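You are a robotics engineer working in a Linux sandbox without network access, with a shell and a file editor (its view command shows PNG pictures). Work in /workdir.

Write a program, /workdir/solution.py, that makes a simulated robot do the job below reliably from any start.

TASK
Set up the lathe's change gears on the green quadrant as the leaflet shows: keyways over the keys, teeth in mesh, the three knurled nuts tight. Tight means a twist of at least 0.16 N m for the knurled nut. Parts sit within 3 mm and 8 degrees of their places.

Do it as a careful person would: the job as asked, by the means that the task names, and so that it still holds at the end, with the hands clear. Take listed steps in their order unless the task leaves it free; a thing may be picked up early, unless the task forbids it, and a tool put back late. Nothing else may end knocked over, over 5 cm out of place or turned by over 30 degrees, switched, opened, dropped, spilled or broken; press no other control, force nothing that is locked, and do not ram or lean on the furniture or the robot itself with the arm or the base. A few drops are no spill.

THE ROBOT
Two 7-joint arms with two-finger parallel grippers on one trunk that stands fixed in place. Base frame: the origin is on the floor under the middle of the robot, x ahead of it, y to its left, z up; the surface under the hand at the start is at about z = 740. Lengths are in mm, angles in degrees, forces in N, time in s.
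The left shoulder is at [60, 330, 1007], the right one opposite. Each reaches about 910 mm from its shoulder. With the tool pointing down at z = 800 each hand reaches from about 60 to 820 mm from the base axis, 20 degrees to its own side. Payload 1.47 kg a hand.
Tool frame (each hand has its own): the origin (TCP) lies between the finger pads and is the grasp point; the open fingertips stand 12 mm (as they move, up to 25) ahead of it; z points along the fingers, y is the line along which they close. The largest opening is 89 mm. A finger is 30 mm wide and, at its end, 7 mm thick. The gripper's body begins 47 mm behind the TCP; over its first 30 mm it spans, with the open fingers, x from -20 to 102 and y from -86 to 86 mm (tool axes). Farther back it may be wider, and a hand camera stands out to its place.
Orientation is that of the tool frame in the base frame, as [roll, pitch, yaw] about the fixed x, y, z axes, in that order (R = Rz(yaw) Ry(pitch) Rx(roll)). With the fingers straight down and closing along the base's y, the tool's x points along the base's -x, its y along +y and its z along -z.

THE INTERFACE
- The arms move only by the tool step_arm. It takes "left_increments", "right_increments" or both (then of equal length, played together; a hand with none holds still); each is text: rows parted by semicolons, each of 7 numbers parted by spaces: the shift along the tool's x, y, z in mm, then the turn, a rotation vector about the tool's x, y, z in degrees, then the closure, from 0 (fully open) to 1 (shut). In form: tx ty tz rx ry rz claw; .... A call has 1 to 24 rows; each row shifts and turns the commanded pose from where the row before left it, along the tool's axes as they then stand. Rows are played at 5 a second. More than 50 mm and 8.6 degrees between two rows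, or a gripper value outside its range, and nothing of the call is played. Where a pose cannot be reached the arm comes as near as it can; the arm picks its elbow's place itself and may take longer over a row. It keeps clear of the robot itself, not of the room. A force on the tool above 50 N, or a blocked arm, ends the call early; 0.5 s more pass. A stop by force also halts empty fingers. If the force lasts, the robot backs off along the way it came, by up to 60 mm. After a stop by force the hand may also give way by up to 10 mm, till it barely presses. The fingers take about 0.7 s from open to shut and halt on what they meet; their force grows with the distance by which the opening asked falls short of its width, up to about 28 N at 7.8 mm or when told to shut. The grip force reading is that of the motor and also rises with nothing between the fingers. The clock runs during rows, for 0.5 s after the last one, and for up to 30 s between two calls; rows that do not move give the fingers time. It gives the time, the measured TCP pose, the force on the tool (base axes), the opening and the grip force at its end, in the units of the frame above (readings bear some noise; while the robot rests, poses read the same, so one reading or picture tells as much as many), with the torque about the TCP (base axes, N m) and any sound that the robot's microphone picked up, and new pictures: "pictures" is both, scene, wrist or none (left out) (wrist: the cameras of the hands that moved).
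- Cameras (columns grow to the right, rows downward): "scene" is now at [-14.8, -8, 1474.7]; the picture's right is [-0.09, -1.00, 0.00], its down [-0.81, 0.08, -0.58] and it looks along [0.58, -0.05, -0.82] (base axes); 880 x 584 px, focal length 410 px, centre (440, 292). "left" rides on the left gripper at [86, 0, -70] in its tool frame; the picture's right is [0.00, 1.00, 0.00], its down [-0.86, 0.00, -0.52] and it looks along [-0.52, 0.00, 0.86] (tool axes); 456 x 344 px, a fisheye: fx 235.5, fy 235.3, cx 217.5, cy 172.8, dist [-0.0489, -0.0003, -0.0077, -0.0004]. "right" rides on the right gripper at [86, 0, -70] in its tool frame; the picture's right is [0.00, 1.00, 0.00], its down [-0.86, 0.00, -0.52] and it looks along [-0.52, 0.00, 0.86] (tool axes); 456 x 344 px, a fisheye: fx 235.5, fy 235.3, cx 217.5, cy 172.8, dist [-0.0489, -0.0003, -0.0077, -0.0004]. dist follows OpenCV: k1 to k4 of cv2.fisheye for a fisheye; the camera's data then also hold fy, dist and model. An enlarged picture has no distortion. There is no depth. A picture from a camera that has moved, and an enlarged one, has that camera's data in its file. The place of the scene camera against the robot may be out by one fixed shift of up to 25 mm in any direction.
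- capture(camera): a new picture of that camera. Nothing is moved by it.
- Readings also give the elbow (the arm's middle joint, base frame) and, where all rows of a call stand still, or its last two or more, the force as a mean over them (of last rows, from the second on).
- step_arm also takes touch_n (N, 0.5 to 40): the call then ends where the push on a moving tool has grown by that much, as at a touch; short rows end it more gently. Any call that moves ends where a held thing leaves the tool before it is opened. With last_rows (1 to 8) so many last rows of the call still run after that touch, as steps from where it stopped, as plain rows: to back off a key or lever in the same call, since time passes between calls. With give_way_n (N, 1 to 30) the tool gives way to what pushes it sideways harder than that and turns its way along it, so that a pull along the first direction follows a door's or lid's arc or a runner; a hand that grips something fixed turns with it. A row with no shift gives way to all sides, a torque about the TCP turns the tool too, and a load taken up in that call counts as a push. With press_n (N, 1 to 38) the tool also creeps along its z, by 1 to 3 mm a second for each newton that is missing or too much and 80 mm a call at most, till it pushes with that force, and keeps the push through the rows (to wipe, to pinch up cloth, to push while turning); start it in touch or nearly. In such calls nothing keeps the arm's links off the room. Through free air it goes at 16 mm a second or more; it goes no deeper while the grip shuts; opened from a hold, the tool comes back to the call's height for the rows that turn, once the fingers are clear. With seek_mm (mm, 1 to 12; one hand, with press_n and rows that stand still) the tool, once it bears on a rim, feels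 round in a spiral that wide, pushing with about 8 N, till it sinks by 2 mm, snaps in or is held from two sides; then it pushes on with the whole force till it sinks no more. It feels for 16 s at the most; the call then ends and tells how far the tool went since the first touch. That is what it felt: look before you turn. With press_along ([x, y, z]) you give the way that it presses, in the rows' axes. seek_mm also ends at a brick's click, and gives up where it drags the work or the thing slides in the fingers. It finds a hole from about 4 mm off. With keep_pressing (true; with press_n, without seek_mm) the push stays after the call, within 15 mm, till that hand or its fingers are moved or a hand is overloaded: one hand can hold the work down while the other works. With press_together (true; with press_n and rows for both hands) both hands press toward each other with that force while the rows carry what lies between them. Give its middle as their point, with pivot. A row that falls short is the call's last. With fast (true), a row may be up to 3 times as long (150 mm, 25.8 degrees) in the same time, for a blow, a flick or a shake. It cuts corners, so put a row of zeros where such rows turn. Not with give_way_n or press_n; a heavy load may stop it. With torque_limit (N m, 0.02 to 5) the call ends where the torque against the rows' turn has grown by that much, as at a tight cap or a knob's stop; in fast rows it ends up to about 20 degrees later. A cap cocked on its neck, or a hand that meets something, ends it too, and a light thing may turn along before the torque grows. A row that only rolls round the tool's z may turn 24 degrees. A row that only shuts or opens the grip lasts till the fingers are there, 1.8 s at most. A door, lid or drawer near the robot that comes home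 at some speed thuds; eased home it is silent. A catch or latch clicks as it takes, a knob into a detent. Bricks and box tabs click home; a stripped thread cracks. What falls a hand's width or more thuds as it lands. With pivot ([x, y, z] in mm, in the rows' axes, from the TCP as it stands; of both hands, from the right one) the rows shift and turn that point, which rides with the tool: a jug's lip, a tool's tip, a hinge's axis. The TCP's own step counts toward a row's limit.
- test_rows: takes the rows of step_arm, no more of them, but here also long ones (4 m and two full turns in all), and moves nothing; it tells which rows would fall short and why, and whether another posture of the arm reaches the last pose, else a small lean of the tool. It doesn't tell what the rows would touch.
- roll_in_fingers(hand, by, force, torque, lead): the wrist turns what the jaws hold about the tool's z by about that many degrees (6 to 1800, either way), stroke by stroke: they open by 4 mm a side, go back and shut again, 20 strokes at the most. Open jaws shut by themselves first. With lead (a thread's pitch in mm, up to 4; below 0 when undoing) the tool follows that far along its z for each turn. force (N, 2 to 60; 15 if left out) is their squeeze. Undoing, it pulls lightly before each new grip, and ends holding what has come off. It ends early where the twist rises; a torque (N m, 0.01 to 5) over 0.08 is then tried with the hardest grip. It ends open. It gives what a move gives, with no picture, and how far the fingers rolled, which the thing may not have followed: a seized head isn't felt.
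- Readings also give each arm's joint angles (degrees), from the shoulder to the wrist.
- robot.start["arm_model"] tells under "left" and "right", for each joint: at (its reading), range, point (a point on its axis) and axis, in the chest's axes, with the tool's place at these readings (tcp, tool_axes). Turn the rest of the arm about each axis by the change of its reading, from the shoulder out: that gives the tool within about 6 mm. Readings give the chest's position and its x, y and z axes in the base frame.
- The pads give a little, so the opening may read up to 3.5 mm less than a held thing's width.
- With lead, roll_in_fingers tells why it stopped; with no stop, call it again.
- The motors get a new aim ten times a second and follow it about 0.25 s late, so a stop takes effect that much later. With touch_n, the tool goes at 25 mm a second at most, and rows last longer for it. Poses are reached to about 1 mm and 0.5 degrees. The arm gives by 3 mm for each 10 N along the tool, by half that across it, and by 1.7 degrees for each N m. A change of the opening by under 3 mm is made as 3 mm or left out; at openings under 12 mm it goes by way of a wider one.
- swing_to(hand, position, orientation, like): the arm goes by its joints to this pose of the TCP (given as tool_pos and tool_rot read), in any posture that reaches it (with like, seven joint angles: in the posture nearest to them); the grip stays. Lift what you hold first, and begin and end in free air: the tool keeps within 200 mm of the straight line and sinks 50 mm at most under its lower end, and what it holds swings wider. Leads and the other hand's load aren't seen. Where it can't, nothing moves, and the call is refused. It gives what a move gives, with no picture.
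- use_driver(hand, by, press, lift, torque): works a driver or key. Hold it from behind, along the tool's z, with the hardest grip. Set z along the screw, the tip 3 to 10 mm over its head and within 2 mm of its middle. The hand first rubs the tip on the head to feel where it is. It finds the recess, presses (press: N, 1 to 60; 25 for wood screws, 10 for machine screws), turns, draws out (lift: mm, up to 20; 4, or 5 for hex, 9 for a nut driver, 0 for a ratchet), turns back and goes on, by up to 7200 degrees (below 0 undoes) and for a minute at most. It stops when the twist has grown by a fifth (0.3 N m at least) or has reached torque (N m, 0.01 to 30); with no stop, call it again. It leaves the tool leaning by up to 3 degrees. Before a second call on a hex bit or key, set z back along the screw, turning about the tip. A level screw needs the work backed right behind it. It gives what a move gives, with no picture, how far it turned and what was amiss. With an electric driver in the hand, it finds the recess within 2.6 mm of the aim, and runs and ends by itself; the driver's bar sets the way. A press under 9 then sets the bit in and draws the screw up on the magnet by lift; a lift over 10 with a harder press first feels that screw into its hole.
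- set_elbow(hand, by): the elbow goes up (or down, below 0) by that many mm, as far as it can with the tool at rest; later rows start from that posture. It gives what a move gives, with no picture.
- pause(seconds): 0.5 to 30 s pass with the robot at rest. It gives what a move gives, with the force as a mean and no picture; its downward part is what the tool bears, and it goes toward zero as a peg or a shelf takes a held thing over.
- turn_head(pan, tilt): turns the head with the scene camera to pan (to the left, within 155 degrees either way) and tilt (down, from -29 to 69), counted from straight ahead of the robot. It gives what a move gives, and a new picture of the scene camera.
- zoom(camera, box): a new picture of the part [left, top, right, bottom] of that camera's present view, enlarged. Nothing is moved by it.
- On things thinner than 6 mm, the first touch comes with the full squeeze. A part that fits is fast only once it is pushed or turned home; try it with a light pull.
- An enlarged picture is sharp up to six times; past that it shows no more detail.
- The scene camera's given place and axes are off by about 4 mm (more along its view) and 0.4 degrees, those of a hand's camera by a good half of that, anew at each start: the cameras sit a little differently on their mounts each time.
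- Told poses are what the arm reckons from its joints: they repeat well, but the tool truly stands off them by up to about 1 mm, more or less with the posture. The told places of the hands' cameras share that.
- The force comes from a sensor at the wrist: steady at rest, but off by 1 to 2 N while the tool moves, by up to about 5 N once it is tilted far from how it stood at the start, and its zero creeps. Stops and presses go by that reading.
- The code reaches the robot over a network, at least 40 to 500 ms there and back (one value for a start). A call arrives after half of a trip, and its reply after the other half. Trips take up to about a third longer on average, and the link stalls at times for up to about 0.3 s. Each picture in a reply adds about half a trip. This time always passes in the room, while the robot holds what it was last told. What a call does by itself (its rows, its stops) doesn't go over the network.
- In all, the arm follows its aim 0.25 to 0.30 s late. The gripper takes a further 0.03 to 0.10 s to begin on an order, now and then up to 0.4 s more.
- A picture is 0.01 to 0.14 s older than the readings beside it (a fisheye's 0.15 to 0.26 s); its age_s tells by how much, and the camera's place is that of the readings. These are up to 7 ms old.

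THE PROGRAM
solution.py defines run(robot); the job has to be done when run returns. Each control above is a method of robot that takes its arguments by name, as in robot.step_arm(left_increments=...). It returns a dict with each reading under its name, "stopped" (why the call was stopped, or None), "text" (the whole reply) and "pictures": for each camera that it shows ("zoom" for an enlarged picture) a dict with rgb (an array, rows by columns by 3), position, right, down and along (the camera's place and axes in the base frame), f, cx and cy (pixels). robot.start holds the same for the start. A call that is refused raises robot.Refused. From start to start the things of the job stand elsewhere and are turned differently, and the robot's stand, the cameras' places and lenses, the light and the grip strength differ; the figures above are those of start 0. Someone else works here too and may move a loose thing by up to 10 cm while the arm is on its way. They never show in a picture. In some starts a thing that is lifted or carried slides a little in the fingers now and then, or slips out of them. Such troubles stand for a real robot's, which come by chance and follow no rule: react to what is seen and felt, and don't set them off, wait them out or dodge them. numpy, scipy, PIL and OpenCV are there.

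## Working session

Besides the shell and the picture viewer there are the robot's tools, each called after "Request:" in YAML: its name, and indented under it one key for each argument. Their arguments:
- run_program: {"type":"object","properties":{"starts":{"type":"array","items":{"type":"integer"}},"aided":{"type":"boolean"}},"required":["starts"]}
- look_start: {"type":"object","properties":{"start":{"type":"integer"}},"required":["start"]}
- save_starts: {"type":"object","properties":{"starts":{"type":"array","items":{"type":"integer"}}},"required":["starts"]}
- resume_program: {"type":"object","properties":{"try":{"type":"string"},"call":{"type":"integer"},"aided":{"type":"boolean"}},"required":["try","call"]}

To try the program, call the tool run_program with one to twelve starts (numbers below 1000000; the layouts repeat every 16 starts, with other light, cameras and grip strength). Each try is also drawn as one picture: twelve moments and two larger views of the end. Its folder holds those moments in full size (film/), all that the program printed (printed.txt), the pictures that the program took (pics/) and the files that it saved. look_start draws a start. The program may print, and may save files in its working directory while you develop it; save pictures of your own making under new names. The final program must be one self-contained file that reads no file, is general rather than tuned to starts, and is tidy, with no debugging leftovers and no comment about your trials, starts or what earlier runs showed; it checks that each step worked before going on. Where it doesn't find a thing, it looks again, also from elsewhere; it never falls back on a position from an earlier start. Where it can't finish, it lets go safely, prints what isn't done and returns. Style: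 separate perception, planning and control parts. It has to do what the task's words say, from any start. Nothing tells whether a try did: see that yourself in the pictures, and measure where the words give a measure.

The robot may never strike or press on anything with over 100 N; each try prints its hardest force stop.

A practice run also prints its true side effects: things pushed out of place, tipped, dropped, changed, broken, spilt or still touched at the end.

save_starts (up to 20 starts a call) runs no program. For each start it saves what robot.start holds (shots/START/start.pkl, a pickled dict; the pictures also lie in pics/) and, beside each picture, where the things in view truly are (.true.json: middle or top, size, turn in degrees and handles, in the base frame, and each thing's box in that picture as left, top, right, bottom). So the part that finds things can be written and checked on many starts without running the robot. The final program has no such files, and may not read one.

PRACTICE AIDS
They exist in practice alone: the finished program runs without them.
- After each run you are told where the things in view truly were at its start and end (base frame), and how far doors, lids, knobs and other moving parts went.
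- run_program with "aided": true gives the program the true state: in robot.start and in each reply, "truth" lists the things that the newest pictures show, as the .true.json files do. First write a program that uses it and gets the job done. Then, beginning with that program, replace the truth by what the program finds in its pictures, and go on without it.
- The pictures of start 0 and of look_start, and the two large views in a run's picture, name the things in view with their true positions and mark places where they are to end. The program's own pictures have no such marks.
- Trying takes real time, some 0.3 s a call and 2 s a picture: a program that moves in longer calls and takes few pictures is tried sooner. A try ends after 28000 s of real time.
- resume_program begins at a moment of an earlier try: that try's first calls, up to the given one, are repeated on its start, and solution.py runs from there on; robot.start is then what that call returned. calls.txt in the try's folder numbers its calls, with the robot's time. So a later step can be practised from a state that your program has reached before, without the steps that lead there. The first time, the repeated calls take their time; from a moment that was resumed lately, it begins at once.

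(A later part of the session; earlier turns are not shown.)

Request:
resume_program:
  try: "021_start32"
  call: 214
  aided: true

```text
start 32: the program ran to its end; ended at 701 s after 103 calls; force stops 0; side effects: none; picture: runs/024_start32/film.png
truly, at the start (base frame, mm): keyed bush middle [438.0, 228.0, 752.0], turned 135.0 degrees; keyed bush middle [452.0, 145.0, 752.0], turned -102.0 degrees; keyed bush middle [432.0, -101.0, 752.0], turned 70.0 degrees; small steel gear middle [610.0, -145.0, 766.0], turned -90.0 degrees; large iron gear middle [605.0, 185.0, 766.0], turned -90.0 degrees; white nylon gear middle [610.0, 95.0, 766.0], turned -90.0 degrees; blue nylon gear middle [605.0, -225.0, 766.0], turned -90.0 degrees; spacer collar middle [627.0, 15.0, 766.0], turned -90.0 degrees; spacer collar middle [627.0, -55.0, 766.0], turned -90.0 degrees; knurled nut middle [474.0, -218.0, 761.0], turned -35.0 degrees; knurled nut middle [633.0, -98.0, 761.0], turned 9.0 degrees; knurled nut middle [554.0, -288.0, 747.0], turned -103.0 degrees; gear quadrant middle [540.0, -20.0, 777.0], turned -90.0 degrees; change gears kit board middle [565.0, -20.0, 752.0], turned -90.0 degrees; orange t-shirt middle [534.0, -422.0, 777.0], its own corners (two of the hem, then the upper outer ends) [[462.0, -421.0, 741.0], [533.0, -408.0, 742.0], [586.0, -511.0, 741.0], [485.0, -348.0, 742.0]], the middle of its top edge [623.0, -433.0, 745.0], 18% lying open; gear train leaflet middle [792.0, -15.0, 873.0], turned -93.0 degrees
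truly, at the end (base frame, mm): keyed bush middle [540.0, -65.0, 780.0], turned -84.0 degrees; keyed bush middle [540.0, 23.0, 780.0], turned -69.0 degrees; keyed bush middle [539.0, -20.0, 780.0], turned -90.0 degrees; small steel gear middle [539.0, 23.0, 776.0], turned -67.0 degrees; large iron gear middle [605.0, 185.0, 766.0], turned -90.0 degrees; white nylon gear middle [610.0, 95.0, 766.0], turned -90.0 degrees; blue nylon gear middle [605.0, -225.0, 766.0], turned -90.0 degrees; spacer collar middle [627.0, 15.0, 766.0], turned -90.0 degrees; spacer collar middle [539.0, -65.0, 776.0], turned -83.0 degrees; knurled nut middle [474.0, -218.0, 761.0], turned -35.0 degrees; knurled nut middle [633.0, -98.0, 761.0], turned 9.0 degrees; knurled nut middle [554.0, -288.0, 747.0], turned -103.0 degrees; gear quadrant middle [540.0, -20.0, 777.0], turned -90.0 degrees; change gears kit board middle [565.0, -20.0, 752.0], turned -90.0 degrees; gear train leaflet middle [792.0, -15.0, 873.0], turned -93.0 degrees; orange t-shirt middle [534.0, -422.0, 777.0], its own corners (two of the hem, then the upper outer ends) [[462.0, -421.0, 741.0], [533.0, -408.0, 742.0], [586.0, -511.0, 741.0], [485.0, -348.0, 742.0]], the middle of its top edge [623.0, -433.0, 745.0], 18% lying open
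```

```bash
cd /workdir && grep -v " sw " runs/024_start32/log.txt | cut -c1-190
```

```text
    #6 435 r 1r [ 430.1 -369.7 1060.5] h69.9 t0.3 F [-0.1, 0.1, -0.2] Mz 0.01 w 88.7 el -193 j7 -98   
  survey 1.8s board [565.  -20.9 754. ] h180.1 t0.0 knurled n [634 -99 761] t1 s0.68 | knurled n [ 475 -219  761] t1 s0.63 | knurled n [ 555 -289  747] t1 s0.58 | 20-tooth  [611  94 766] t2 
paused [('small steel gear', -90.0)]
paused [('small steel gear', -90.0)]
paused [('small steel gear', -90.0)]
paused [('small steel gear', -90.0)]
paused [('small steel gear', -90.0)]
STEP 4 collar on stud 3 call 23
  inspect 0.9s collar [627.8 -55.9 766. ] f001_insp [627.3 -55.1 761. ] h179.9 t0.3 q0.61 TRUE d[ 0.2 -0.1 -0. ] h180 t0
  plan_mount 0.1s ('[627.2 -55.1 787.8] h269.9 t0.0', array([ 0. ,  0. , 21.8]), 4.5, 4)
    #31 613 r 1r [676.6  -9.6 846.2] h160.1 t0.2 F [-0.2, 0.1, -0.6] Mz 0.01 w 33.9 el -167 j7 -143   
    #35 625 r 7r{'touch_n': 5.0} [627.5 -54.6 787.3] h269.9 t0.0 F [-0.3, 0.2, -0.3] Mz 0.01 w 33.9 el -161 j7 100   
    #36 627 r 1r [627.6 -54.5 787.4] h269.9 t0.0 F [-0.2, 0.2, -0.4] Mz 0.01 w 25.2 el -161 j7 100   
    #37 630 r 5r [627.2 -55.3 802.4] h269.9 t0.1 F [-0.2, 0.3, -0.8] Mz 0.01 w 25.2 el -164 j7 101   
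    #38 632 r 4r [627.4 -55.2 820.7] h269.9 t0.0 F [-0.1, 0.2, -0.6] Mz 0.01 w 25.2 el -167 j7 101   
  held 0.1s f002_held [ 0.7  0.2 -0.7] [-0.   0.5 -0.1] q0.76
  stack 0.1s f003_stack [540.  -64.3 768. ] h188.1 t0.0 d [ 0. -0. -0.] q0.70
    #43 639 r 6r [538.9 -64.1 829.4] h278.0 t0.0 F [-0.1, 0.4, -0.5] Mz 0.01 w 25.2 el -174 j7 93   
    #44 642 r 8r{'touch_n': 3} [540.6 -63.3 817.3] h278.1 t0.0 F [-0.3, 0.3, -0.1] Mz 0.02 w 25.2 el -170 j7 93   stopped in row 6 (right hand): the force on the tool changed by as much as w
    #45 646 r 12r{'press_n': 7, 'give_way_n': 1} [541.  -63.1 817.2] h278.0 t0.4 F [-0.9, 0.3, 7.0] Mz 0.01 w 25.2 el -169 j7 93   
    #46 649 r 12r{'press_n': 1, 'give_way_n': 1} [539.2 -64.  816.4] h278.0 t0.6 F [-0.8, -0.1, 2.3] Mz 0.02 w 25.2 el -169 j7 93   
    #47 651 r 1r [539.2 -64.  815.3] h278.0 t0.6 F [0.1, 0.3, -0.5] Mz 0.01 w 34.5 el -169 j7 93   
    #48 654 r 4r [539.2 -64.3 834.7] h278.0 t0.6 F [-0.2, 0.2, -0.6] Mz 0.0 w 34.5 el -176 j7 94   
  on_stud 0.8s f004_on [539.6 -64.6 789.8] h188.3 t1.4 q0.66 TRUE d[ 0.7 -0.5 -0.2] h188 t1
    #55 669 r 1r [588.9 -18.4 869.8] h159.9 t0.1 F [-0.2, 0.2, -0.6] Mz 0.01 w 19.7 el -158 j7 -145   
    #58 675 r 7r{'touch_n': 3} [539.9 -64.8 825. ] h165.0 t0.1 F [-0.1, 0.3, -0.5] Mz 0.02 w 19.7 el -179 j7 -153   stopped in row 6 (right hand): the force on the tool changed by as much as
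    #59 679 r 12r{'press_n': 20, 'give_way_n': 1} [541.  -64.5 820.5] h165.0 t0.4 F [-0.7, 0.6, 20.3] Mz 0.01 w 20.0 el -179 j7 -153   
    #60 682 r 12r{'press_n': 28, 'give_way_n': 1} [540.9 -64.7 815.4] h164.8 t0.4 F [-0.3, 0.0, 26.8] Mz 0.01 w 18.8 el -178 j7 -153   
  WATCH keyed bush stud 1 179 -> 201 z780 #61
  WATCH small steel gear stud 1 180 -> 203 z776 #61
    #61 686 r 12r{'press_n': 33, 'give_way_n': 1} [540.4 -65.3 805.4] h164.8 t0.8 F [-1.4, -0.2, 33.8] Mz 0.02 w 19.1 el -176 j7 -154   
  WATCH keyed bush stud 3 188 -> 186 z780 #62
    #62 688 r 12r{'press_n': 1, 'give_way_n': 1} [537.3 -65.7 806.1] h164.9 t0.4 F [-0.1, 1.1, -0.2] Mz 0.01 w 18.0 el -178 j7 -153   stopped in row 3 (right hand): the held thing left the t
    #63 690 r 1r [538.5 -66.4 806. ] h164.9 t0.4 F [-0.2, 0.5, -0.5] Mz 0.01 w 28.4 el -178 j7 -153   
    #64 693 r 5r [538.1 -66.6 834.4] h164.9 t0.4 F [-0.3, 0.3, -0.7] Mz 0.01 w 28.4 el -189 j7 -151   
  on_stud 0.7s f005_on [539.6 -64.5 770.6] h186.9 t2.3 q0.66 TRUE d[ 0.8  0.4 -0.4] h187 t0
END real 261s
```

```bash
cd /workdir/runs/021_start42 && sed -n '/^STEP 5/,$p' log.txt | cut -c1-200 | head -32; ls f*on.jpg | tr '\n' ' '; python3 -c "
import cv2,numpy as np,glob
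r=lambda f:cv2.imread(f)
on=sorted(glob.glob('f*_on.jpg')); st=sorted(glob.glob('f*_stack.jpg')); h=sorted(glob.glob('f*_held.jpg'))
nxt=[f for f in on if f>st[-1]]
ims=[np.hstack([r(h[-1]),r(st[-1])]),r(nxt[0]),r('../021_start35/f042_on.jpg')]
cv2.imwrite('/workdir/my/v1.jpg',np.vstack(ims))
"
```

```text
STEP 5 27-tooth iron gear on stud 2 call 248
    #249 462 r sw [ 491.2 -254.   987.3] h104.7 t0.2 e0.4 dq1 w 34.0 
    #250 463 r sw [ 430.1 -369.7 1060.3] h70.0 t0.2 e0.4 dq3 w 34.0 
    #252 466 r 1r [ 430.1 -370.1 1060.2] h70.0 t0.1 F [0.0, -0.4, 0.0] Mz 0.0 w 88.8 el -193 j7 -99   
    #253 468 l sw [571.5 240.2 895.2] h220.8 t0.1 e0.4 dq4 w 88.4 
    #254 469 l sw [613.4 201.5 846.5] h200.1 t0.1 e0.6 dq2 w 88.4 
    #257 473 l sw [654.4  88.1 846.8] h200.1 t0.2 e0.9 dq0 w 88.4 
  inspect 1.5s 27-tooth iron gear [605.7 134.6 766. ] f034_insp [605.5 133.3 760.6] h179.8 t0.5 q0.47 TRUE d[ 0.5 -1.6 -0.4] h180 t0
  plan_mount 0.1s ('[605.5 133.4 780.8] h269.8 t0.0', array([ 0. ,  0. , 15.2]), 4.5, 4)
    #260 478 l 1r [654.5  88.3 845.8] h200.1 t0.2 F [-0.2, 0.8, 0.3] Mz -0.01 w 67.6 el 184 j7 -151   
    #261 480 l sw [605.  133.8 805.3] h270.0 t0.1 e0.7 dq3 w 67.6 
    #263 484 l 7r{'touch_n': 5.0} [605.2 133.  780.7] h269.9 t0.1 F [0.0, 0.7, 0.3] Mz 0.0 w 67.6 el 186 j7 -88   
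    #264 485 l 1r [605.2 133.  780.9] h269.9 t0.1 F [0.1, 0.6, 0.2] Mz 0.0 w 58.0 el 186 j7 -87   
    #265 487 l 5r [605.9 132.7 795.8] h269.9 t0.1 F [0.0, 0.7, -1.4] Mz -0.02 w 58.0 el 190 j7 -87   
    #266 488 l 3r [605.6 133.2 807.7] h269.9 t0.1 F [-0.2, 0.7, -1.4] Mz 0.0 w 58.0 el 193 j7 -86   
    #267 490 l sw [539.1 -25.  834.6] h269.4 t0.1 e1.1 dq4 w 58.0 
  held 0.2s f035_held [-1.8 -1.4 -0.5] [0.1 0.  0. ] q0.60
  stack 0.1s f036_stack [539.6 -71.7 768. ] h180.1 t0.0 d [-0.1 -2.5 -0. ] q0.69
    #271 494 l 7r [537.4 -73.4 823.4] h270.0 t0.1 F [-0.2, 0.7, -1.2] Mz -0.01 w 58.0 el 135 j7 -64   
    #272 496 l 8r{'touch_n': 3} [537.8 -73.6 810.9] h270.0 t0.1 F [0.2, 0.8, 0.0] Mz -0.02 w 58.0 el 132 j7 -64   stopped in row 7 (left hand): the force on the tool changed by as much as was asked; t
    #273 500 l 12r{'press_n': 7, 'give_way_n': 1} [538.3 -74.1 810.9] h270.0 t0.3 F [-0.7, 0.7, 5.3] Mz 0.01 w 58.0 el 132 j7 -64   
    #274 503 l 12r{'press_n': 1, 'give_way_n': 1} [537.4 -73.4 811.1] h270.0 t0.1 F [-0.9, 1.2, 2.1] Mz 0.01 w 58.0 el 133 j7 -64   
    #275 504 l 1r [537.1 -73.2 809.9] h270.0 t0.1 F [0.0, 0.6, 0.0] Mz -0.01 w 67.2 el 133 j7 -64   
    #276 505 l 4r [537.1 -73.5 830.1] h270.0 t0.1 F [-0.2, 0.5, 0.0] Mz -0.01 w 67.2 el 138 j7 -63   
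    #277 508 l sw [ 570.2 -131.6  870. ] h179.8 t0.1 e0.6 dq4 w 67.2 
    #280 511 l sw [569.6 -11.7 870.6] h179.9 t0.1 e0.6 dq4 w 67.2 
  on_stud 1.2s f037_on None
    #283 520 l sw [603.5 -90.3 869.7] h99.9 t0.2 e0.7 dq1 w 67.2 
    #286 524 l sw [ 485.8 -111.5  869.6] h100.1 t0.2 e0.4 dq1 w 67.2 
  on_stud 1.1s f038_on None
SETBACK the part isn't on its stud < run work persist do do finish
    #289 530 l sw [458.9 119.2 960.5] h18.6 t0.2 e0.7 dq1 w 67.2 
f014_on.jpg f018_on.jpg f022_on.jpg f026_on.jpg f027_on.jpg f031_on.jpg f032_on.jpg f033_on.jpg f037_on.jpg f038_on.jpg f039_on.jpg f040_on.jpg f043_on.jpg f044_on.jpg f047_on.jpg f048_on.jpg f049_on.jpg f050_on.jpg f053_on.jpg f054_on.jpg f055_on.jpg f056_on.jpg f057_on.jpg f058_on.jpg 
```

View /workdir/my/v1.jpg

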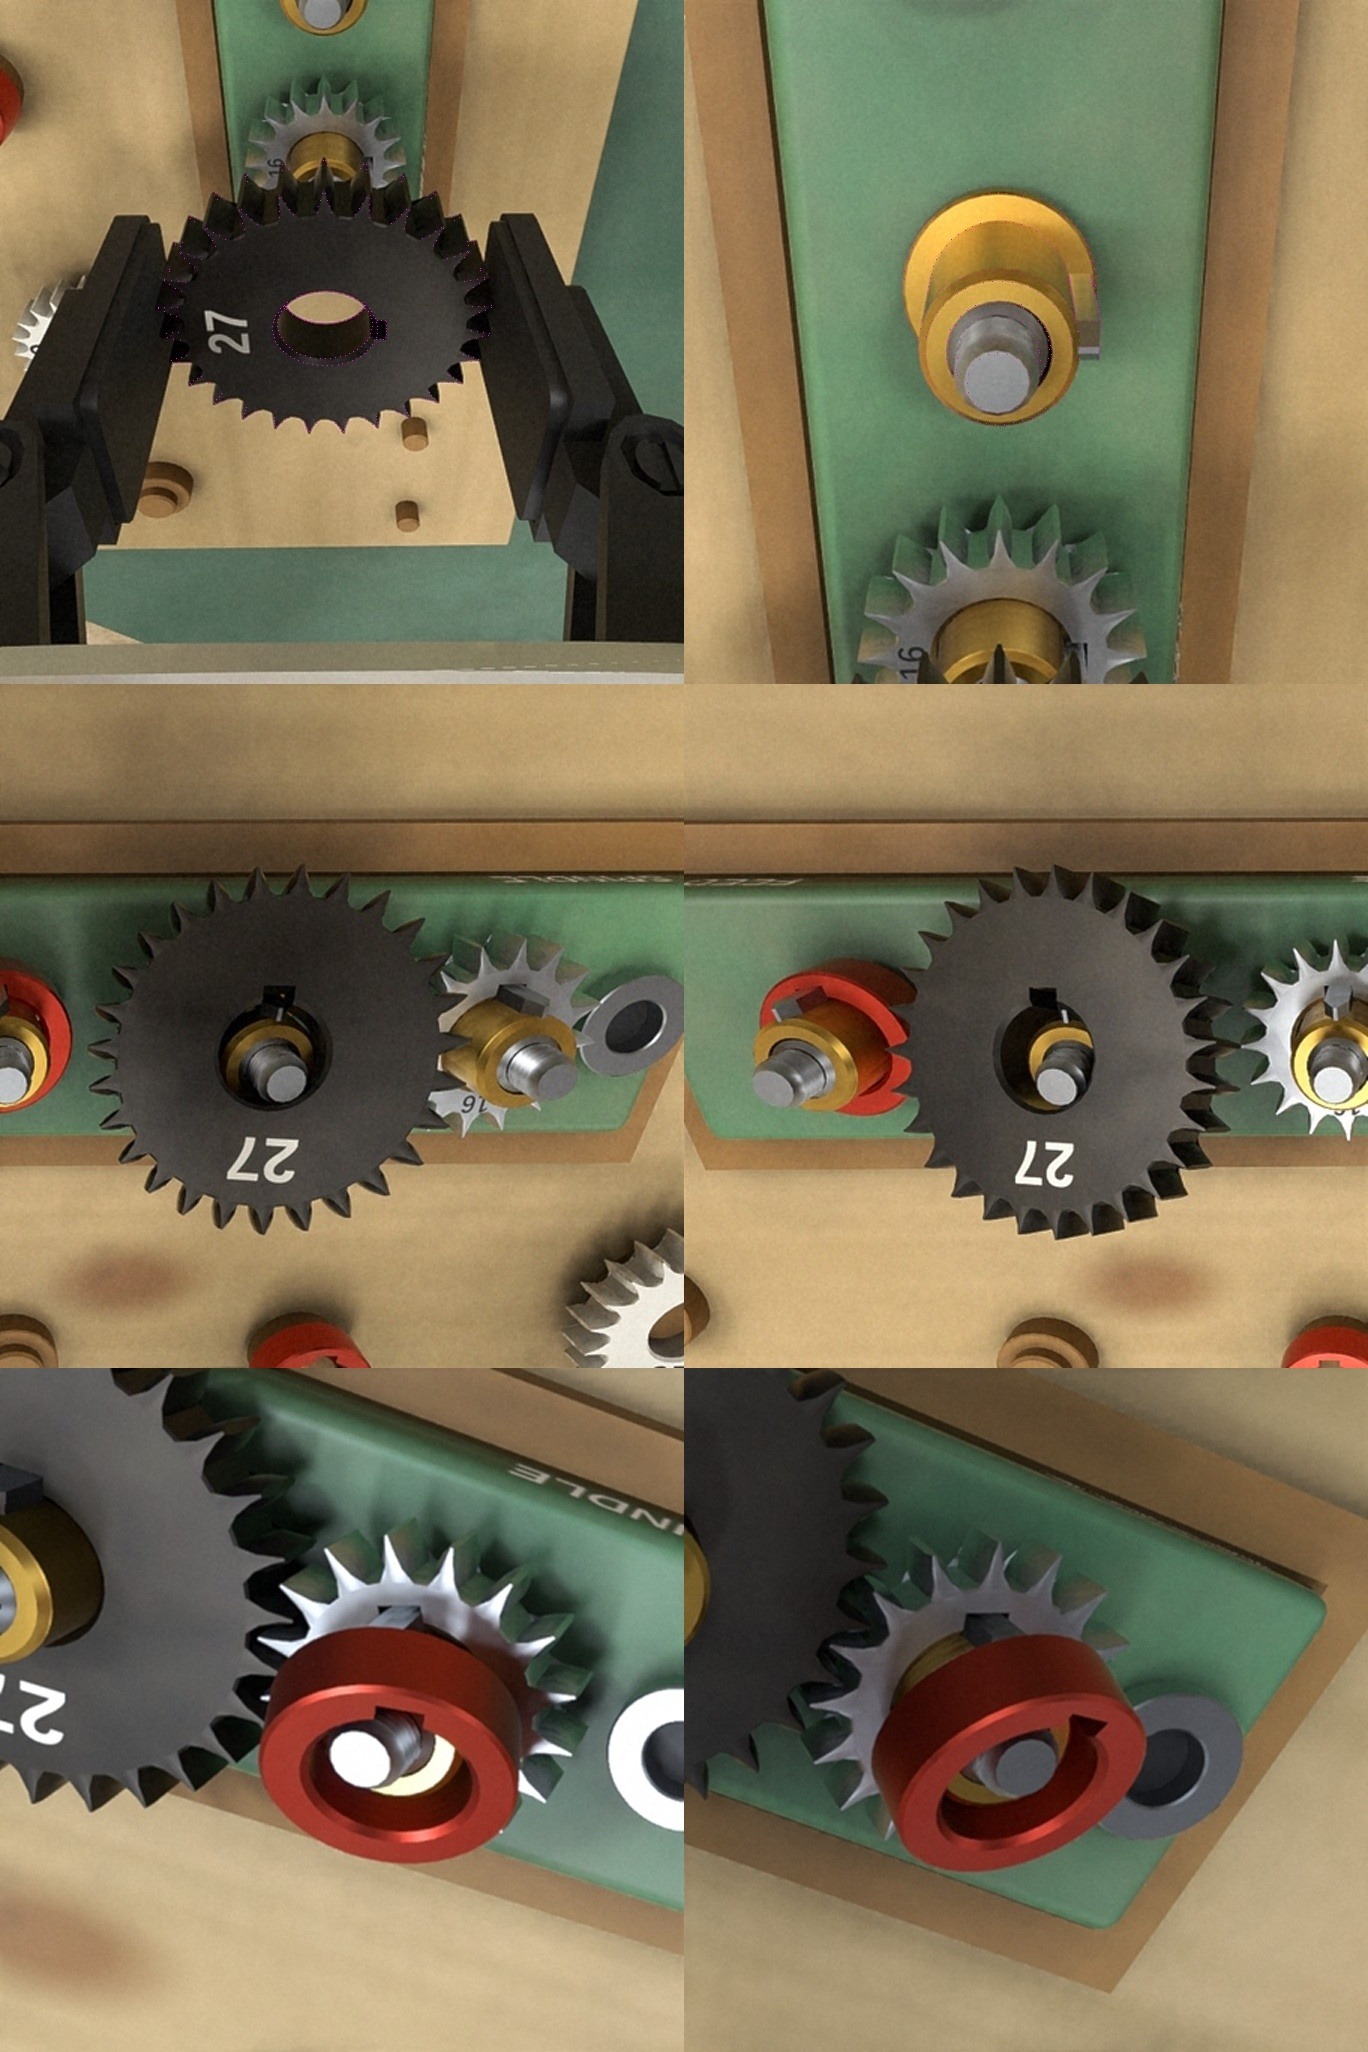

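```bash
cd /workdir/runs/021_start46 && sed -n '/^STEP 0/,$p' log.txt | cut -c1-210 | grep -v " sw .*dq[0-9]* w [0-9.]* $" | head -75
```

```text
STEP 0 keyed bush on stud 1 call 47
  inspect 0.8s keyed bush [527.5   8.5 766. ] f011_insp [526.5   8.2 754.1] h13.7 t0.8 q0.64 TRUE d[0.3 0.2 0.1] h14 t0
  plan_mount 0.1s ('[526.3   8.2 786.9] h353.7 t0.0', array([ 0. ,  0. , 20.8]), 4.5, 4)
    #55 95 r 1r [576.4  54.9 846. ] h160.2 t0.0 F [0.3, -0.1, -0.1] Mz -0.01 w 24.8 el -137 j7 -138   
    #58 102 r 8r{'touch_n': 5.0} [526.9   7.6 786.4] h354.0 t0.4 F [0.4, -0.1, 0.3] Mz 0.0 w 24.8 el -144 j7 24   
    #59 103 r 1r [526.5   7.7 786.6] h354.0 t0.3 F [0.3, -0.3, 0.2] Mz 0.01 w 15.7 el -144 j7 24   
    #60 105 r 5r [526.8   8.  802.1] h354.0 t0.4 F [-0.4, -0.4, 1.4] Mz -0.01 w 0.0 el -148 j7 25   stopped in row 5 (right hand): the held thing left the tool; the commanded pose is now the measured one
SETBACK the right hand didn't get where it was sent (stopped in row 5 (right hand): the held thing left the tool; the commanded pose is now the measured one) < do do bring pick_up go check_arrival
    #61 105 r 3r [526.6   8.  811.3] h353.9 t0.2 F [0.4, -0.3, 0.1] Mz -0.01 w 0.0 el -151 j7 25   stopped in row 2 (right hand): the held thing left the tool; the commanded pose is now the measured one
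SETBACK the right hand didn't get where it was sent (stopped in row 2 (right hand): the held thing left the tool; the commanded pose is now the measured one) < survey photograph park come_over go check_arrival
    #65 112 r 1r [ 430.3 -370.1 1059.9] h70.1 t0.2 F [0.2, -0.2, 0.1] Mz 0.0 w 88.8 el -193 j7 -99   
  survey 3.5s board [ 615.6 -119.9  754. ] h179.9 t0.0 collar [679 -85 766] t3 s0.60 | keyed bus [527   9 766] t1 s0.60 | collar [ 678 -155  766] t3 s0.58 | keyed bus [543  81 766] t1 s0.57 | knurled n [ 484 -3
  on_stud 0.4s f012_on None
  on_stud 0.4s f013_on None
STEP 0 keyed bush on stud 1 call 85
  inspect 0.7s keyed bush [526.9   8.9 766. ] f014_insp [525.7   8.5 754.2] h8.3 t0.3 q0.58 TRUE d[0.7 0.5 0.2] h9 t0
  plan_mount 0.1s ('[525.7   8.5 787. ] h348.3 t0.0', array([ 0. ,  0. , 20.8]), 4.5, 4)
    #92 139 r 1r [575.5  55.  846. ] h159.8 t0.2 F [0.5, 0.0, 0.6] Mz 0.0 w 24.8 el -137 j7 -137   
    #95 146 r 8r{'touch_n': 5.0} [525.6   7.4 787.2] h348.0 t0.1 F [0.4, 0.1, 0.1] Mz 0.0 w 24.8 el -144 j7 30   
    #96 147 r 1r [525.7   7.4 787.5] h348.0 t0.3 F [0.4, 0.2, 0.8] Mz 0.0 w 15.7 el -144 j7 30   
    #97 149 r 5r [526.3   7.6 801.8] h348.0 t0.4 F [0.1, 0.4, -0.1] Mz 0.0 w 15.7 el -148 j7 30   
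    #98 151 r 4r [526.2   7.9 819.4] h348.0 t0.4 F [0.3, 0.0, -0.4] Mz -0.01 w 15.7 el -154 j7 31   
    #100 156 r sw [625.  -83.4 846.1] h146.0 t0.3 e11.8 dq17 w 0.0 stopped (right hand): the held thing left the tool; the commanded pose is now the measured one
SETBACK the right hand didn't get where it was sent (stopped (right hand): the held thing left the tool; the commanded pose is now the measured one) < put_on sight travel come_over swing check_arrival
    #104 162 r 1r [ 429.6 -370.  1060.4] h69.9 t0.1 F [0.4, 0.3, 0.1] Mz 0.0 w 88.8 el -201 j7 -97   
  survey 3.1s board [ 615.6 -119.9  754. ] h179.9 t0.0 collar [ 679 -156  766] t2 s0.61 | collar [679 -85 766] t3 s0.60 | knurled n [ 484 -399  747] t2 s0.58 | keyed bus [543  81 766] t1 s0.57 | keyed bus [725 
  on_stud 0.3s f015_on None
  on_stud 0.4s f016_on None
STEP 0 keyed bush on stud 1 call 124
  inspect 2.6s keyed bush [ 664.8 -130.4  763.6] f017_insp None
  inspect 2.7s keyed bush [ 664.8 -130.4  763.6] f018_insp None
SETBACK the part isn't where it was seen < persist do_again do do bring examine
  survey 3.0s board [ 615.6 -119.9  754. ] h179.9 t0.0 collar [ 679 -156  766] t2 s0.61 | collar [679 -85 766] t3 s0.60 | keyed bus [543  81 766] t1 s0.56 | knurled n [ 484 -399  747] t2 s0.56 | keyed bus [725 
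  on_stud 0.3s f019_on None
  on_stud 0.3s f020_on None
STEP 0 keyed bush on stud 1 call 159
  inspect 0.7s keyed bush [724.6  -7.4 752. ] f021_insp [709.   -7.1 753.9] h57.8 t0.2 q0.64 TRUE d[-0.  -0.1 -0.1] h59 t0
  plan_mount 0.1s None
  plan_shift 2.1s ('[712.3  -5.2 787.2] h30.0 t6.0', array([-6. ,  0. , 20.8]), 16.0, 4.5, 4, '[423.9 -33.1 773.3] h30.0 t6.0', 'tilt 0')
    #166 232 r 1r [719.5  52.1 837.2] h180.2 t23.9 F [0.4, -0.4, 0.1] Mz 0.02 w 24.8 el -141 j7 -151   
    #169 239 r 8r{'touch_n': 5.0} [712.4  -5.1 786.9] h30.0 t6.1 F [0.3, -0.1, 0.2] Mz 0.01 w 24.8 el -169 j7 -14   
    #170 240 r 1r [712.4  -5.1 787. ] h30.0 t6.1 F [0.4, -0.1, 0.2] Mz 0.02 w 15.9 el -169 j7 -14   
    #171 242 r 5r [712.8  -5.  802.2] h30.0 t6.1 F [0.5, 0.1, -0.3] Mz 0.01 w 15.9 el -171 j7 -14   
    #172 243 r 4r [713.   -5.1 820.7] h30.0 t6.1 F [0.7, 0.0, -0.2] Mz 0.01 w 15.9 el -173 j7 -13   
    #176 251 r 14r{'touch_n': 3} [424.  -33.2 773.1] h30.0 t5.7 F [0.6, -0.1, 0.0] Mz 0.0 w 15.9 el -162 j7 -20   
    #177 252 r 1r [424.  -33.2 773.1] h30.0 t5.7 F [0.7, 0.2, 0.1] Mz 0.0 w 35.9 el -162 j7 -20   
    #178 254 r 6r [424.2 -33.7 811.7] h30.0 t5.7 F [0.6, -0.1, 0.0] Mz 0.01 w 35.9 el -184 j7 -15   
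  inspect 0.5s keyed bush [420.6 -35.1 751.8] f022_insp [420.7 -34.7 739.6] h60.0 t0.4 q0.69 TRUE d[ 0.7  0.2 -0.4] h59 t0
  plan_mount 0.1s ('[420.7 -34.8 772.4] h40.0 t0.0', array([ 0. ,  0. , 20.8]), 4.5, 4)
    #185 263 r 1r [ 428.3 -101.7  831.7] h159.8 t0.1 F [0.4, 0.2, 0.1] Mz 0.0 w 25.1 el -208 j7 -149   
    #188 270 r 10r{'touch_n': 5.0} [420.6 -35.1 771.5] h39.7 t0.3 F [0.2, 0.3, 0.0] Mz 0.0 w 25.1 el -159 j7 -26   
    #189 271 r 1r [420.5 -35.1 771.5] h39.8 t0.3 F [0.4, 0.1, 0.2] Mz 0.0 w 15.7 el -159 j7 -26   
    #190 272 r 5r [420.3 -34.6 786.7] h39.7 t0.3 F [0.1, 0.0, -0.4] Mz 0.0 w 15.7 el -168 j7 -24   
    #191 274 r 5r [420.5 -34.7 819.9] h39.7 t0.3 F [0.4, 0.0, -0.5] Mz 0.0 w 15.7 el -190 j7 -20   
  held 0.2s f023_held [-0.9  0.1 -0.3] [-0.  -0.4  0.6] q0.72
  stack 0.0s f024_stack [590.2 -76.9 768. ] h179.9 t0.0 d [-0.5 -0.2 -0. ] q0.58
    #196 281 r 7r [589.9 -76.8 836.6] h160.3 t0.4 F [0.3, 0.0, -0.2] Mz 0.0 w 15.7 el -189 j7 -148   
    #197 284 r 15r{'touch_n': 3} [589.9 -77.1 800.1] h160.8 t0.3 F [0.2, 0.2, 0.9] Mz 0.0 w 15.7 el -182 j7 -149   stopped in row 15 (right hand): the force on the tool changed by as much as was asked; the comm
    #198 285 r 1r [589.9 -77.1 800. ] h160.8 t0.3 F [0.5, -0.1, 0.5] Mz 0.01 w 24.8 el -182 j7 -149   
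    #199 287 r 5r [590.7 -77.3 834.2] h160.7 t0.3 F [0.6, 0.1, 0.2] Mz 0.0 w 24.8 el -191 j7 -148   
  on_stud 0.7s f025_on [589.8 -76.7 768.1] h176.7 t0.3 q0.69 TRUE d[-0.3  0.3  0.1] h177 t0
  plan_mount 0.1s ('[589.7 -76.7 800.9] h146.7 t0.0', array([ 0. ,  0. , 20.8]), 3.5, 2)
    #206 295 r 1r [638.7 -30.4 870.7] h159.9 t0.2 F [0.3, 0.0, 0.4] Mz 0.01 w 21.6 el -168 j7 -145   
    #209 300 r 9r{'touch_n': 5.0} [589.2 -76.6 801.1] h146.8 t0.3 F [0.4, 0.1, 0.3] Mz 0.0 w 21.6 el -175 j7 -137   
    #210 301 r 1r [589.2 -76.5 801.2] h146.8 t0.3 F [0.6, -0.1, 0.3] Mz 0.0 w 15.9 el -175 j7 -137   
    #211 302 r 3r{'torque_limit': 0.3} [589.6 -76.6 801.2] h149.8 t0.2 F [-2.8, -0.8, 2.9] Mz 0.0 w 15.9 el -176 j7 -140   
    #212 305 r 12r{'press_n': 6, 'give_way_n': 1} [589.5 -76.6 801.2] h149.8 t0.0 F [0.1, 0.2, 6.1] Mz 0.0 w 15.9 el -177 j7 -140   
    #213 308 r 12r{'press_n': 1, 'give_way_n': 1} [589.2 -76.9 801.3] h149.8 t0.4 F [0.7, 0.3, 0.9] Mz 0.01 w 15.9 el -177 j7 -140   
    #214 309 r 1r [589.2 -76.9 801.2] h149.8 t0.4 F [0.5, -0.1, 0.2] Mz 0.01 w 23.2 el -177 j7 -140   
    #215 311 r 5r [589.  -76.4 834.3] h149.8 t0.4 F [0.6, -0.3, 0.2] Mz -0.01 w 23.2 el -186 j7 -138   
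  on_stud 0.6s f026_on [589.9 -76.9 767.6] h179.9 t0.2 q0.72 TRUE d[-0.2  0.1 -0.4] h180 t0
STEP 1 keyed bush on stud 2 call 221
  inspect 0.6s keyed bush [542.6  80.7 766. ] f027_insp [541.4  80.2 753.5] h213.8 t0.4 q0.62 TRUE d[ 0.4  0.2 -0.5] h214 t0
  plan_mount 0.1s ('[541.4  80.2 786.3] h243.8 t0.0', array([ 0. ,  0. , 20.8]), 4.5, 4)
    #228 325 r 1r [572.2 141.1 845.9] h180.0 t0.0 F [0.4, -0.1, 0.0] Mz 0.0 w 25.9 el -118 j7 -147   
```

```bash
cd /workdir/runs/021_start39 && sed -n '/^STEP 1 /,/^STEP 2/p' log.txt | cut -c1-230 | grep -v " sw .*dq[0-9]* w [0-9.]* $" | head -40
```

```text
STEP 1 keyed bush on stud 2 call 79
  inspect 2.6s keyed bush [697.7 139.5 749.5] f015_insp [685.4 139.  750.6] h254.6 t97.4 q0.60 TRUE d[0.3 0.1 0.1] h28 t98
  plan_shift 0.4s ('[702.5 139.1 772. ] h0.1 t24.0', array([-14. ,   0. ,  18.8]), 16.0, 2.5, 1, '[372.5 100.5 772.6] h300.1 t24.0', 'tilt 97')
    #86 196 l 1r [703.  202.  827.8] h160.1 t12.0 F [0.1, 0.5, 0.0] Mz -0.01 w 21.3 el 212 j7 150   
    #89 206 l 11r{'touch_n': 5.0} [703.1 139.2 778.9] h359.9 t24.0 F [0.0, 0.4, 0.0] Mz -0.02 w 21.3 el 176 j7 -1   stopped in row 10 (left hand): the force on the tool changed by as much as was asked; the commanded pose now l
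SETBACK the left hand didn't get where it was sent (stopped in row 10 (left hand): the force on the tool changed by as much as was asked; the commanded pose now lies on the row's line, as far along as the tool got) < bring pick_up
    #90 208 l 5r [703.  138.9 814.8] h359.9 t24.0 F [0.0, 0.5, -0.1] Mz -0.03 w 21.3 el 180 j7 0   
    #94 216 l 1r [ 430.3  370.3 1059.8] h290.0 t0.2 F [0.2, 0.2, -0.2] Mz 0.0 w 88.8 el 194 j7 -99   
  survey 3.0s board [564.9 -19.8 754. ] h180.1 t0.0 knurled n [436  32 747] t1 s0.70 | keyed bus [414 181 752] t1 s0.66 | knurled n [456 -29 752] t50 s0.60 | knurled n [ 437 -279  747] t1 s0.59 | collar [628 -55 766] t2 s0.56 | ke
  on_stud 0.4s f016_on None
  on_stud 0.4s f017_on None
STEP 1 keyed bush on stud 2 call 114
  inspect 2.3s keyed bush [697.6 140.2 749.5] f018_insp [685.6 139.8 750.4] h255.3 t97.4 q0.61 TRUE d[ 0.5 -0.2 -0.1] h29 t98
  plan_shift 0.4s ('[702.6 139.8 771.7] h360.0 t24.0', array([-14. ,   0. ,  18.8]), 16.0, 4.5, 4, '[372.5 100.5 772.6] h300.0 t24.0', 'tilt 97')
    #125 273 l 1r [661.   89.7 828.1] h160.1 t12.0 F [0.3, 0.3, -0.1] Mz -0.01 w 24.8 el 176 j7 163   
    #128 282 l 11r{'touch_n': 5.0} [702.  139.8 772.5] h359.9 t23.9 F [0.0, 0.4, 0.1] Mz -0.01 w 24.8 el 178 j7 -1   stopped in row 11 (left hand): the force on the tool changed by as much as was asked; the commanded pose now l
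SETBACK the left hand didn't get where it was sent (stopped in row 11 (left hand): the force on the tool changed by as much as was asked; the commanded pose now lies on the row's line, as far along as the tool got) < bring pick_up
    #129 285 l 5r [701.5 140.6 814.1] h359.9 t23.9 F [0.0, 0.4, 0.1] Mz -0.03 w 24.8 el 184 j7 1   
    #133 293 l 1r [ 430.4  370.6 1059.9] h290.0 t0.1 F [0.4, 0.2, -0.1] Mz 0.0 w 88.8 el 193 j7 -99   
  survey 2.5s board [564.9 -19.8 754. ] h180.1 t0.0 knurled n [436  32 747] t1 s0.70 | keyed bus [414 181 752] t1 s0.65 | knurled n [454 -30 748] t16 s0.61 | knurled n [ 437 -279  747] t1 s0.58 | collar [628 -55 766] t2 s0.56 | ke
  on_stud 0.4s f019_on None
  on_stud 0.4s f020_on None
STEP 1 keyed bush on stud 2 call 153
  inspect 2.8s keyed bush [697.6 140.2 749.5] f021_insp [685.1 140.1 751.1] h255.1 t97.4 q0.57 TRUE d[0.  0.1 0.6] h29 t98
  plan_shift 0.4s ('[702.6 140.1 771.5] h0.1 t24.0', array([-14. ,   0. ,  17.8]), 16.0, 4.5, 4, '[372.7 100.2 771.7] h300.1 t24.0', 'tilt 97')
    #164 351 l 1r [661.6  89.5 828.1] h160.0 t12.0 F [0.1, 0.1, 0.1] Mz 0.0 w 24.8 el 177 j7 163   
    #167 361 l 11r{'touch_n': 5.0} [702.5 140.3 773.1] h0.1 t23.9 F [0.1, 0.3, 0.3] Mz -0.02 w 24.8 el 175 j7 -1   stopped in row 10 (left hand): the force on the tool changed by as much as was asked; the commanded pose now l
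SETBACK the left hand didn't get where it was sent (stopped in row 10 (left hand): the force on the tool changed by as much as was asked; the commanded pose now lies on the row's line, as far along as the tool got) < bring pick_up
    #168 363 l 5r [702.5 140.2 815.1] h0.1 t24.0 F [0.0, 0.4, 0.1] Mz -0.03 w 24.8 el 179 j7 0   
    #172 371 l 1r [ 429.7  369.6 1060. ] h290.0 t0.2 F [0.7, 0.0, 0.0] Mz 0.0 w 88.3 el 193 j7 -99   
  survey 3.1s board [564.9 -19.8 754. ] h180.1 t0.0 knurled n [436  32 747] t1 s0.70 | keyed bus [414 181 752] t1 s0.66 | knurled n [456 -29 752] t50 s0.60 | knurled n [ 437 -279  747] t1 s0.59 | collar [628 -55 766] t2 s0.56 | ke
  on_stud 0.4s f022_on None
  on_stud 0.5s f023_on None
STEP 1 keyed bush on stud 2 call 192
  inspect 2.8s keyed bush [697.5 140.2 749.5] f024_insp [685.2 139.8 750.9] h254.5 t97.4 q0.57 TRUE d[ 0.1 -0.2  0.4] h29 t98
  plan_shift 0.4s ('[702.7 139.8 771.3] h0.0 t24.0', array([-14. ,   0. ,  17.8]), 16.0, 4.5, 4, '[372.7 100.2 771.7] h300.0 t24.0', 'tilt 97')
    #203 428 l 1r [661.9  89.8 827.8] h159.8 t12.0 F [0.2, 0.4, 0.3] Mz -0.02 w 24.3 el 177 j7 162   
    #206 438 l 11r{'touch_n': 5.0} [702.9 139.5 772.9] h0.1 t24.4 F [-1.7, 0.9, 3.5] Mz -0.05 w 24.3 el 176 j7 -2   
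    #207 440 l 1r [703.2 138.7 771.8] h0.1 t24.5 F [-0.3, -0.1, 2.8] Mz -0.05 w 18.1 el 176 j7 -2   
    #208 442 l 5r [702.5 140.  785.7] h0.1 t24.4 F [0.2, 0.6, -0.2] Mz -0.05 w 18.1 el 177 j7 -1   
```

```bash
cd /workdir/runs/021_start46 && python3 -c "
import cv2,numpy as np,glob
r=lambda f:cv2.imread(f)
cv2.imwrite('/workdir/my/v1.jpg',np.vstack([r('f017_insp.jpg'),r('f018_insp.jpg')]))
"; grep -E "inspect|SETBACK|survey" log.txt | sed -n '12,60p' | cut -c1-330 | grep -v "^  survey" | head -20
```

```text
  inspect 2.7s keyed bush [ 664.8 -130.4  763.6] f018_insp None
SETBACK the part isn't where it was seen < persist do_again do do bring examine
  inspect 0.7s keyed bush [724.6  -7.4 752. ] f021_insp [709.   -7.1 753.9] h57.8 t0.2 q0.64 TRUE d[-0.  -0.1 -0.1] h59 t0
  inspect 0.5s keyed bush [420.6 -35.1 751.8] f022_insp [420.7 -34.7 739.6] h60.0 t0.4 q0.69 TRUE d[ 0.7  0.2 -0.4] h59 t0
  inspect 0.6s keyed bush [542.6  80.7 766. ] f027_insp [541.4  80.2 753.5] h213.8 t0.4 q0.62 TRUE d[ 0.4  0.2 -0.5] h214 t0
  inspect 0.9s keyed bush [ 584.2 -101.8  777.6] f031_insp [ 590.  -119.6  767.9] h180.8 t0.3 q0.60 TRUE d[-0.   0.4 -0.1] h181 t0
  inspect 0.9s keyed bush [ 584.2 -101.8  777.6] f032_insp [ 590.1 -120.1  767.4] h181.1 t0.2 q0.62 TRUE d[ 0.  -0.1 -0.6] h181 t0
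SETBACK the part isn't where it was seen < work persist do do bring examine
SETBACK no such part is in sight < persist do_again do do bring choose_part
  inspect 3.4s keyed bush [ 664.8 -130.4  763.6] f037_insp None
  inspect 3.5s keyed bush [ 664.8 -130.4  763.6] f038_insp None
SETBACK the part isn't where it was seen < persist do_again do do bring examine
```

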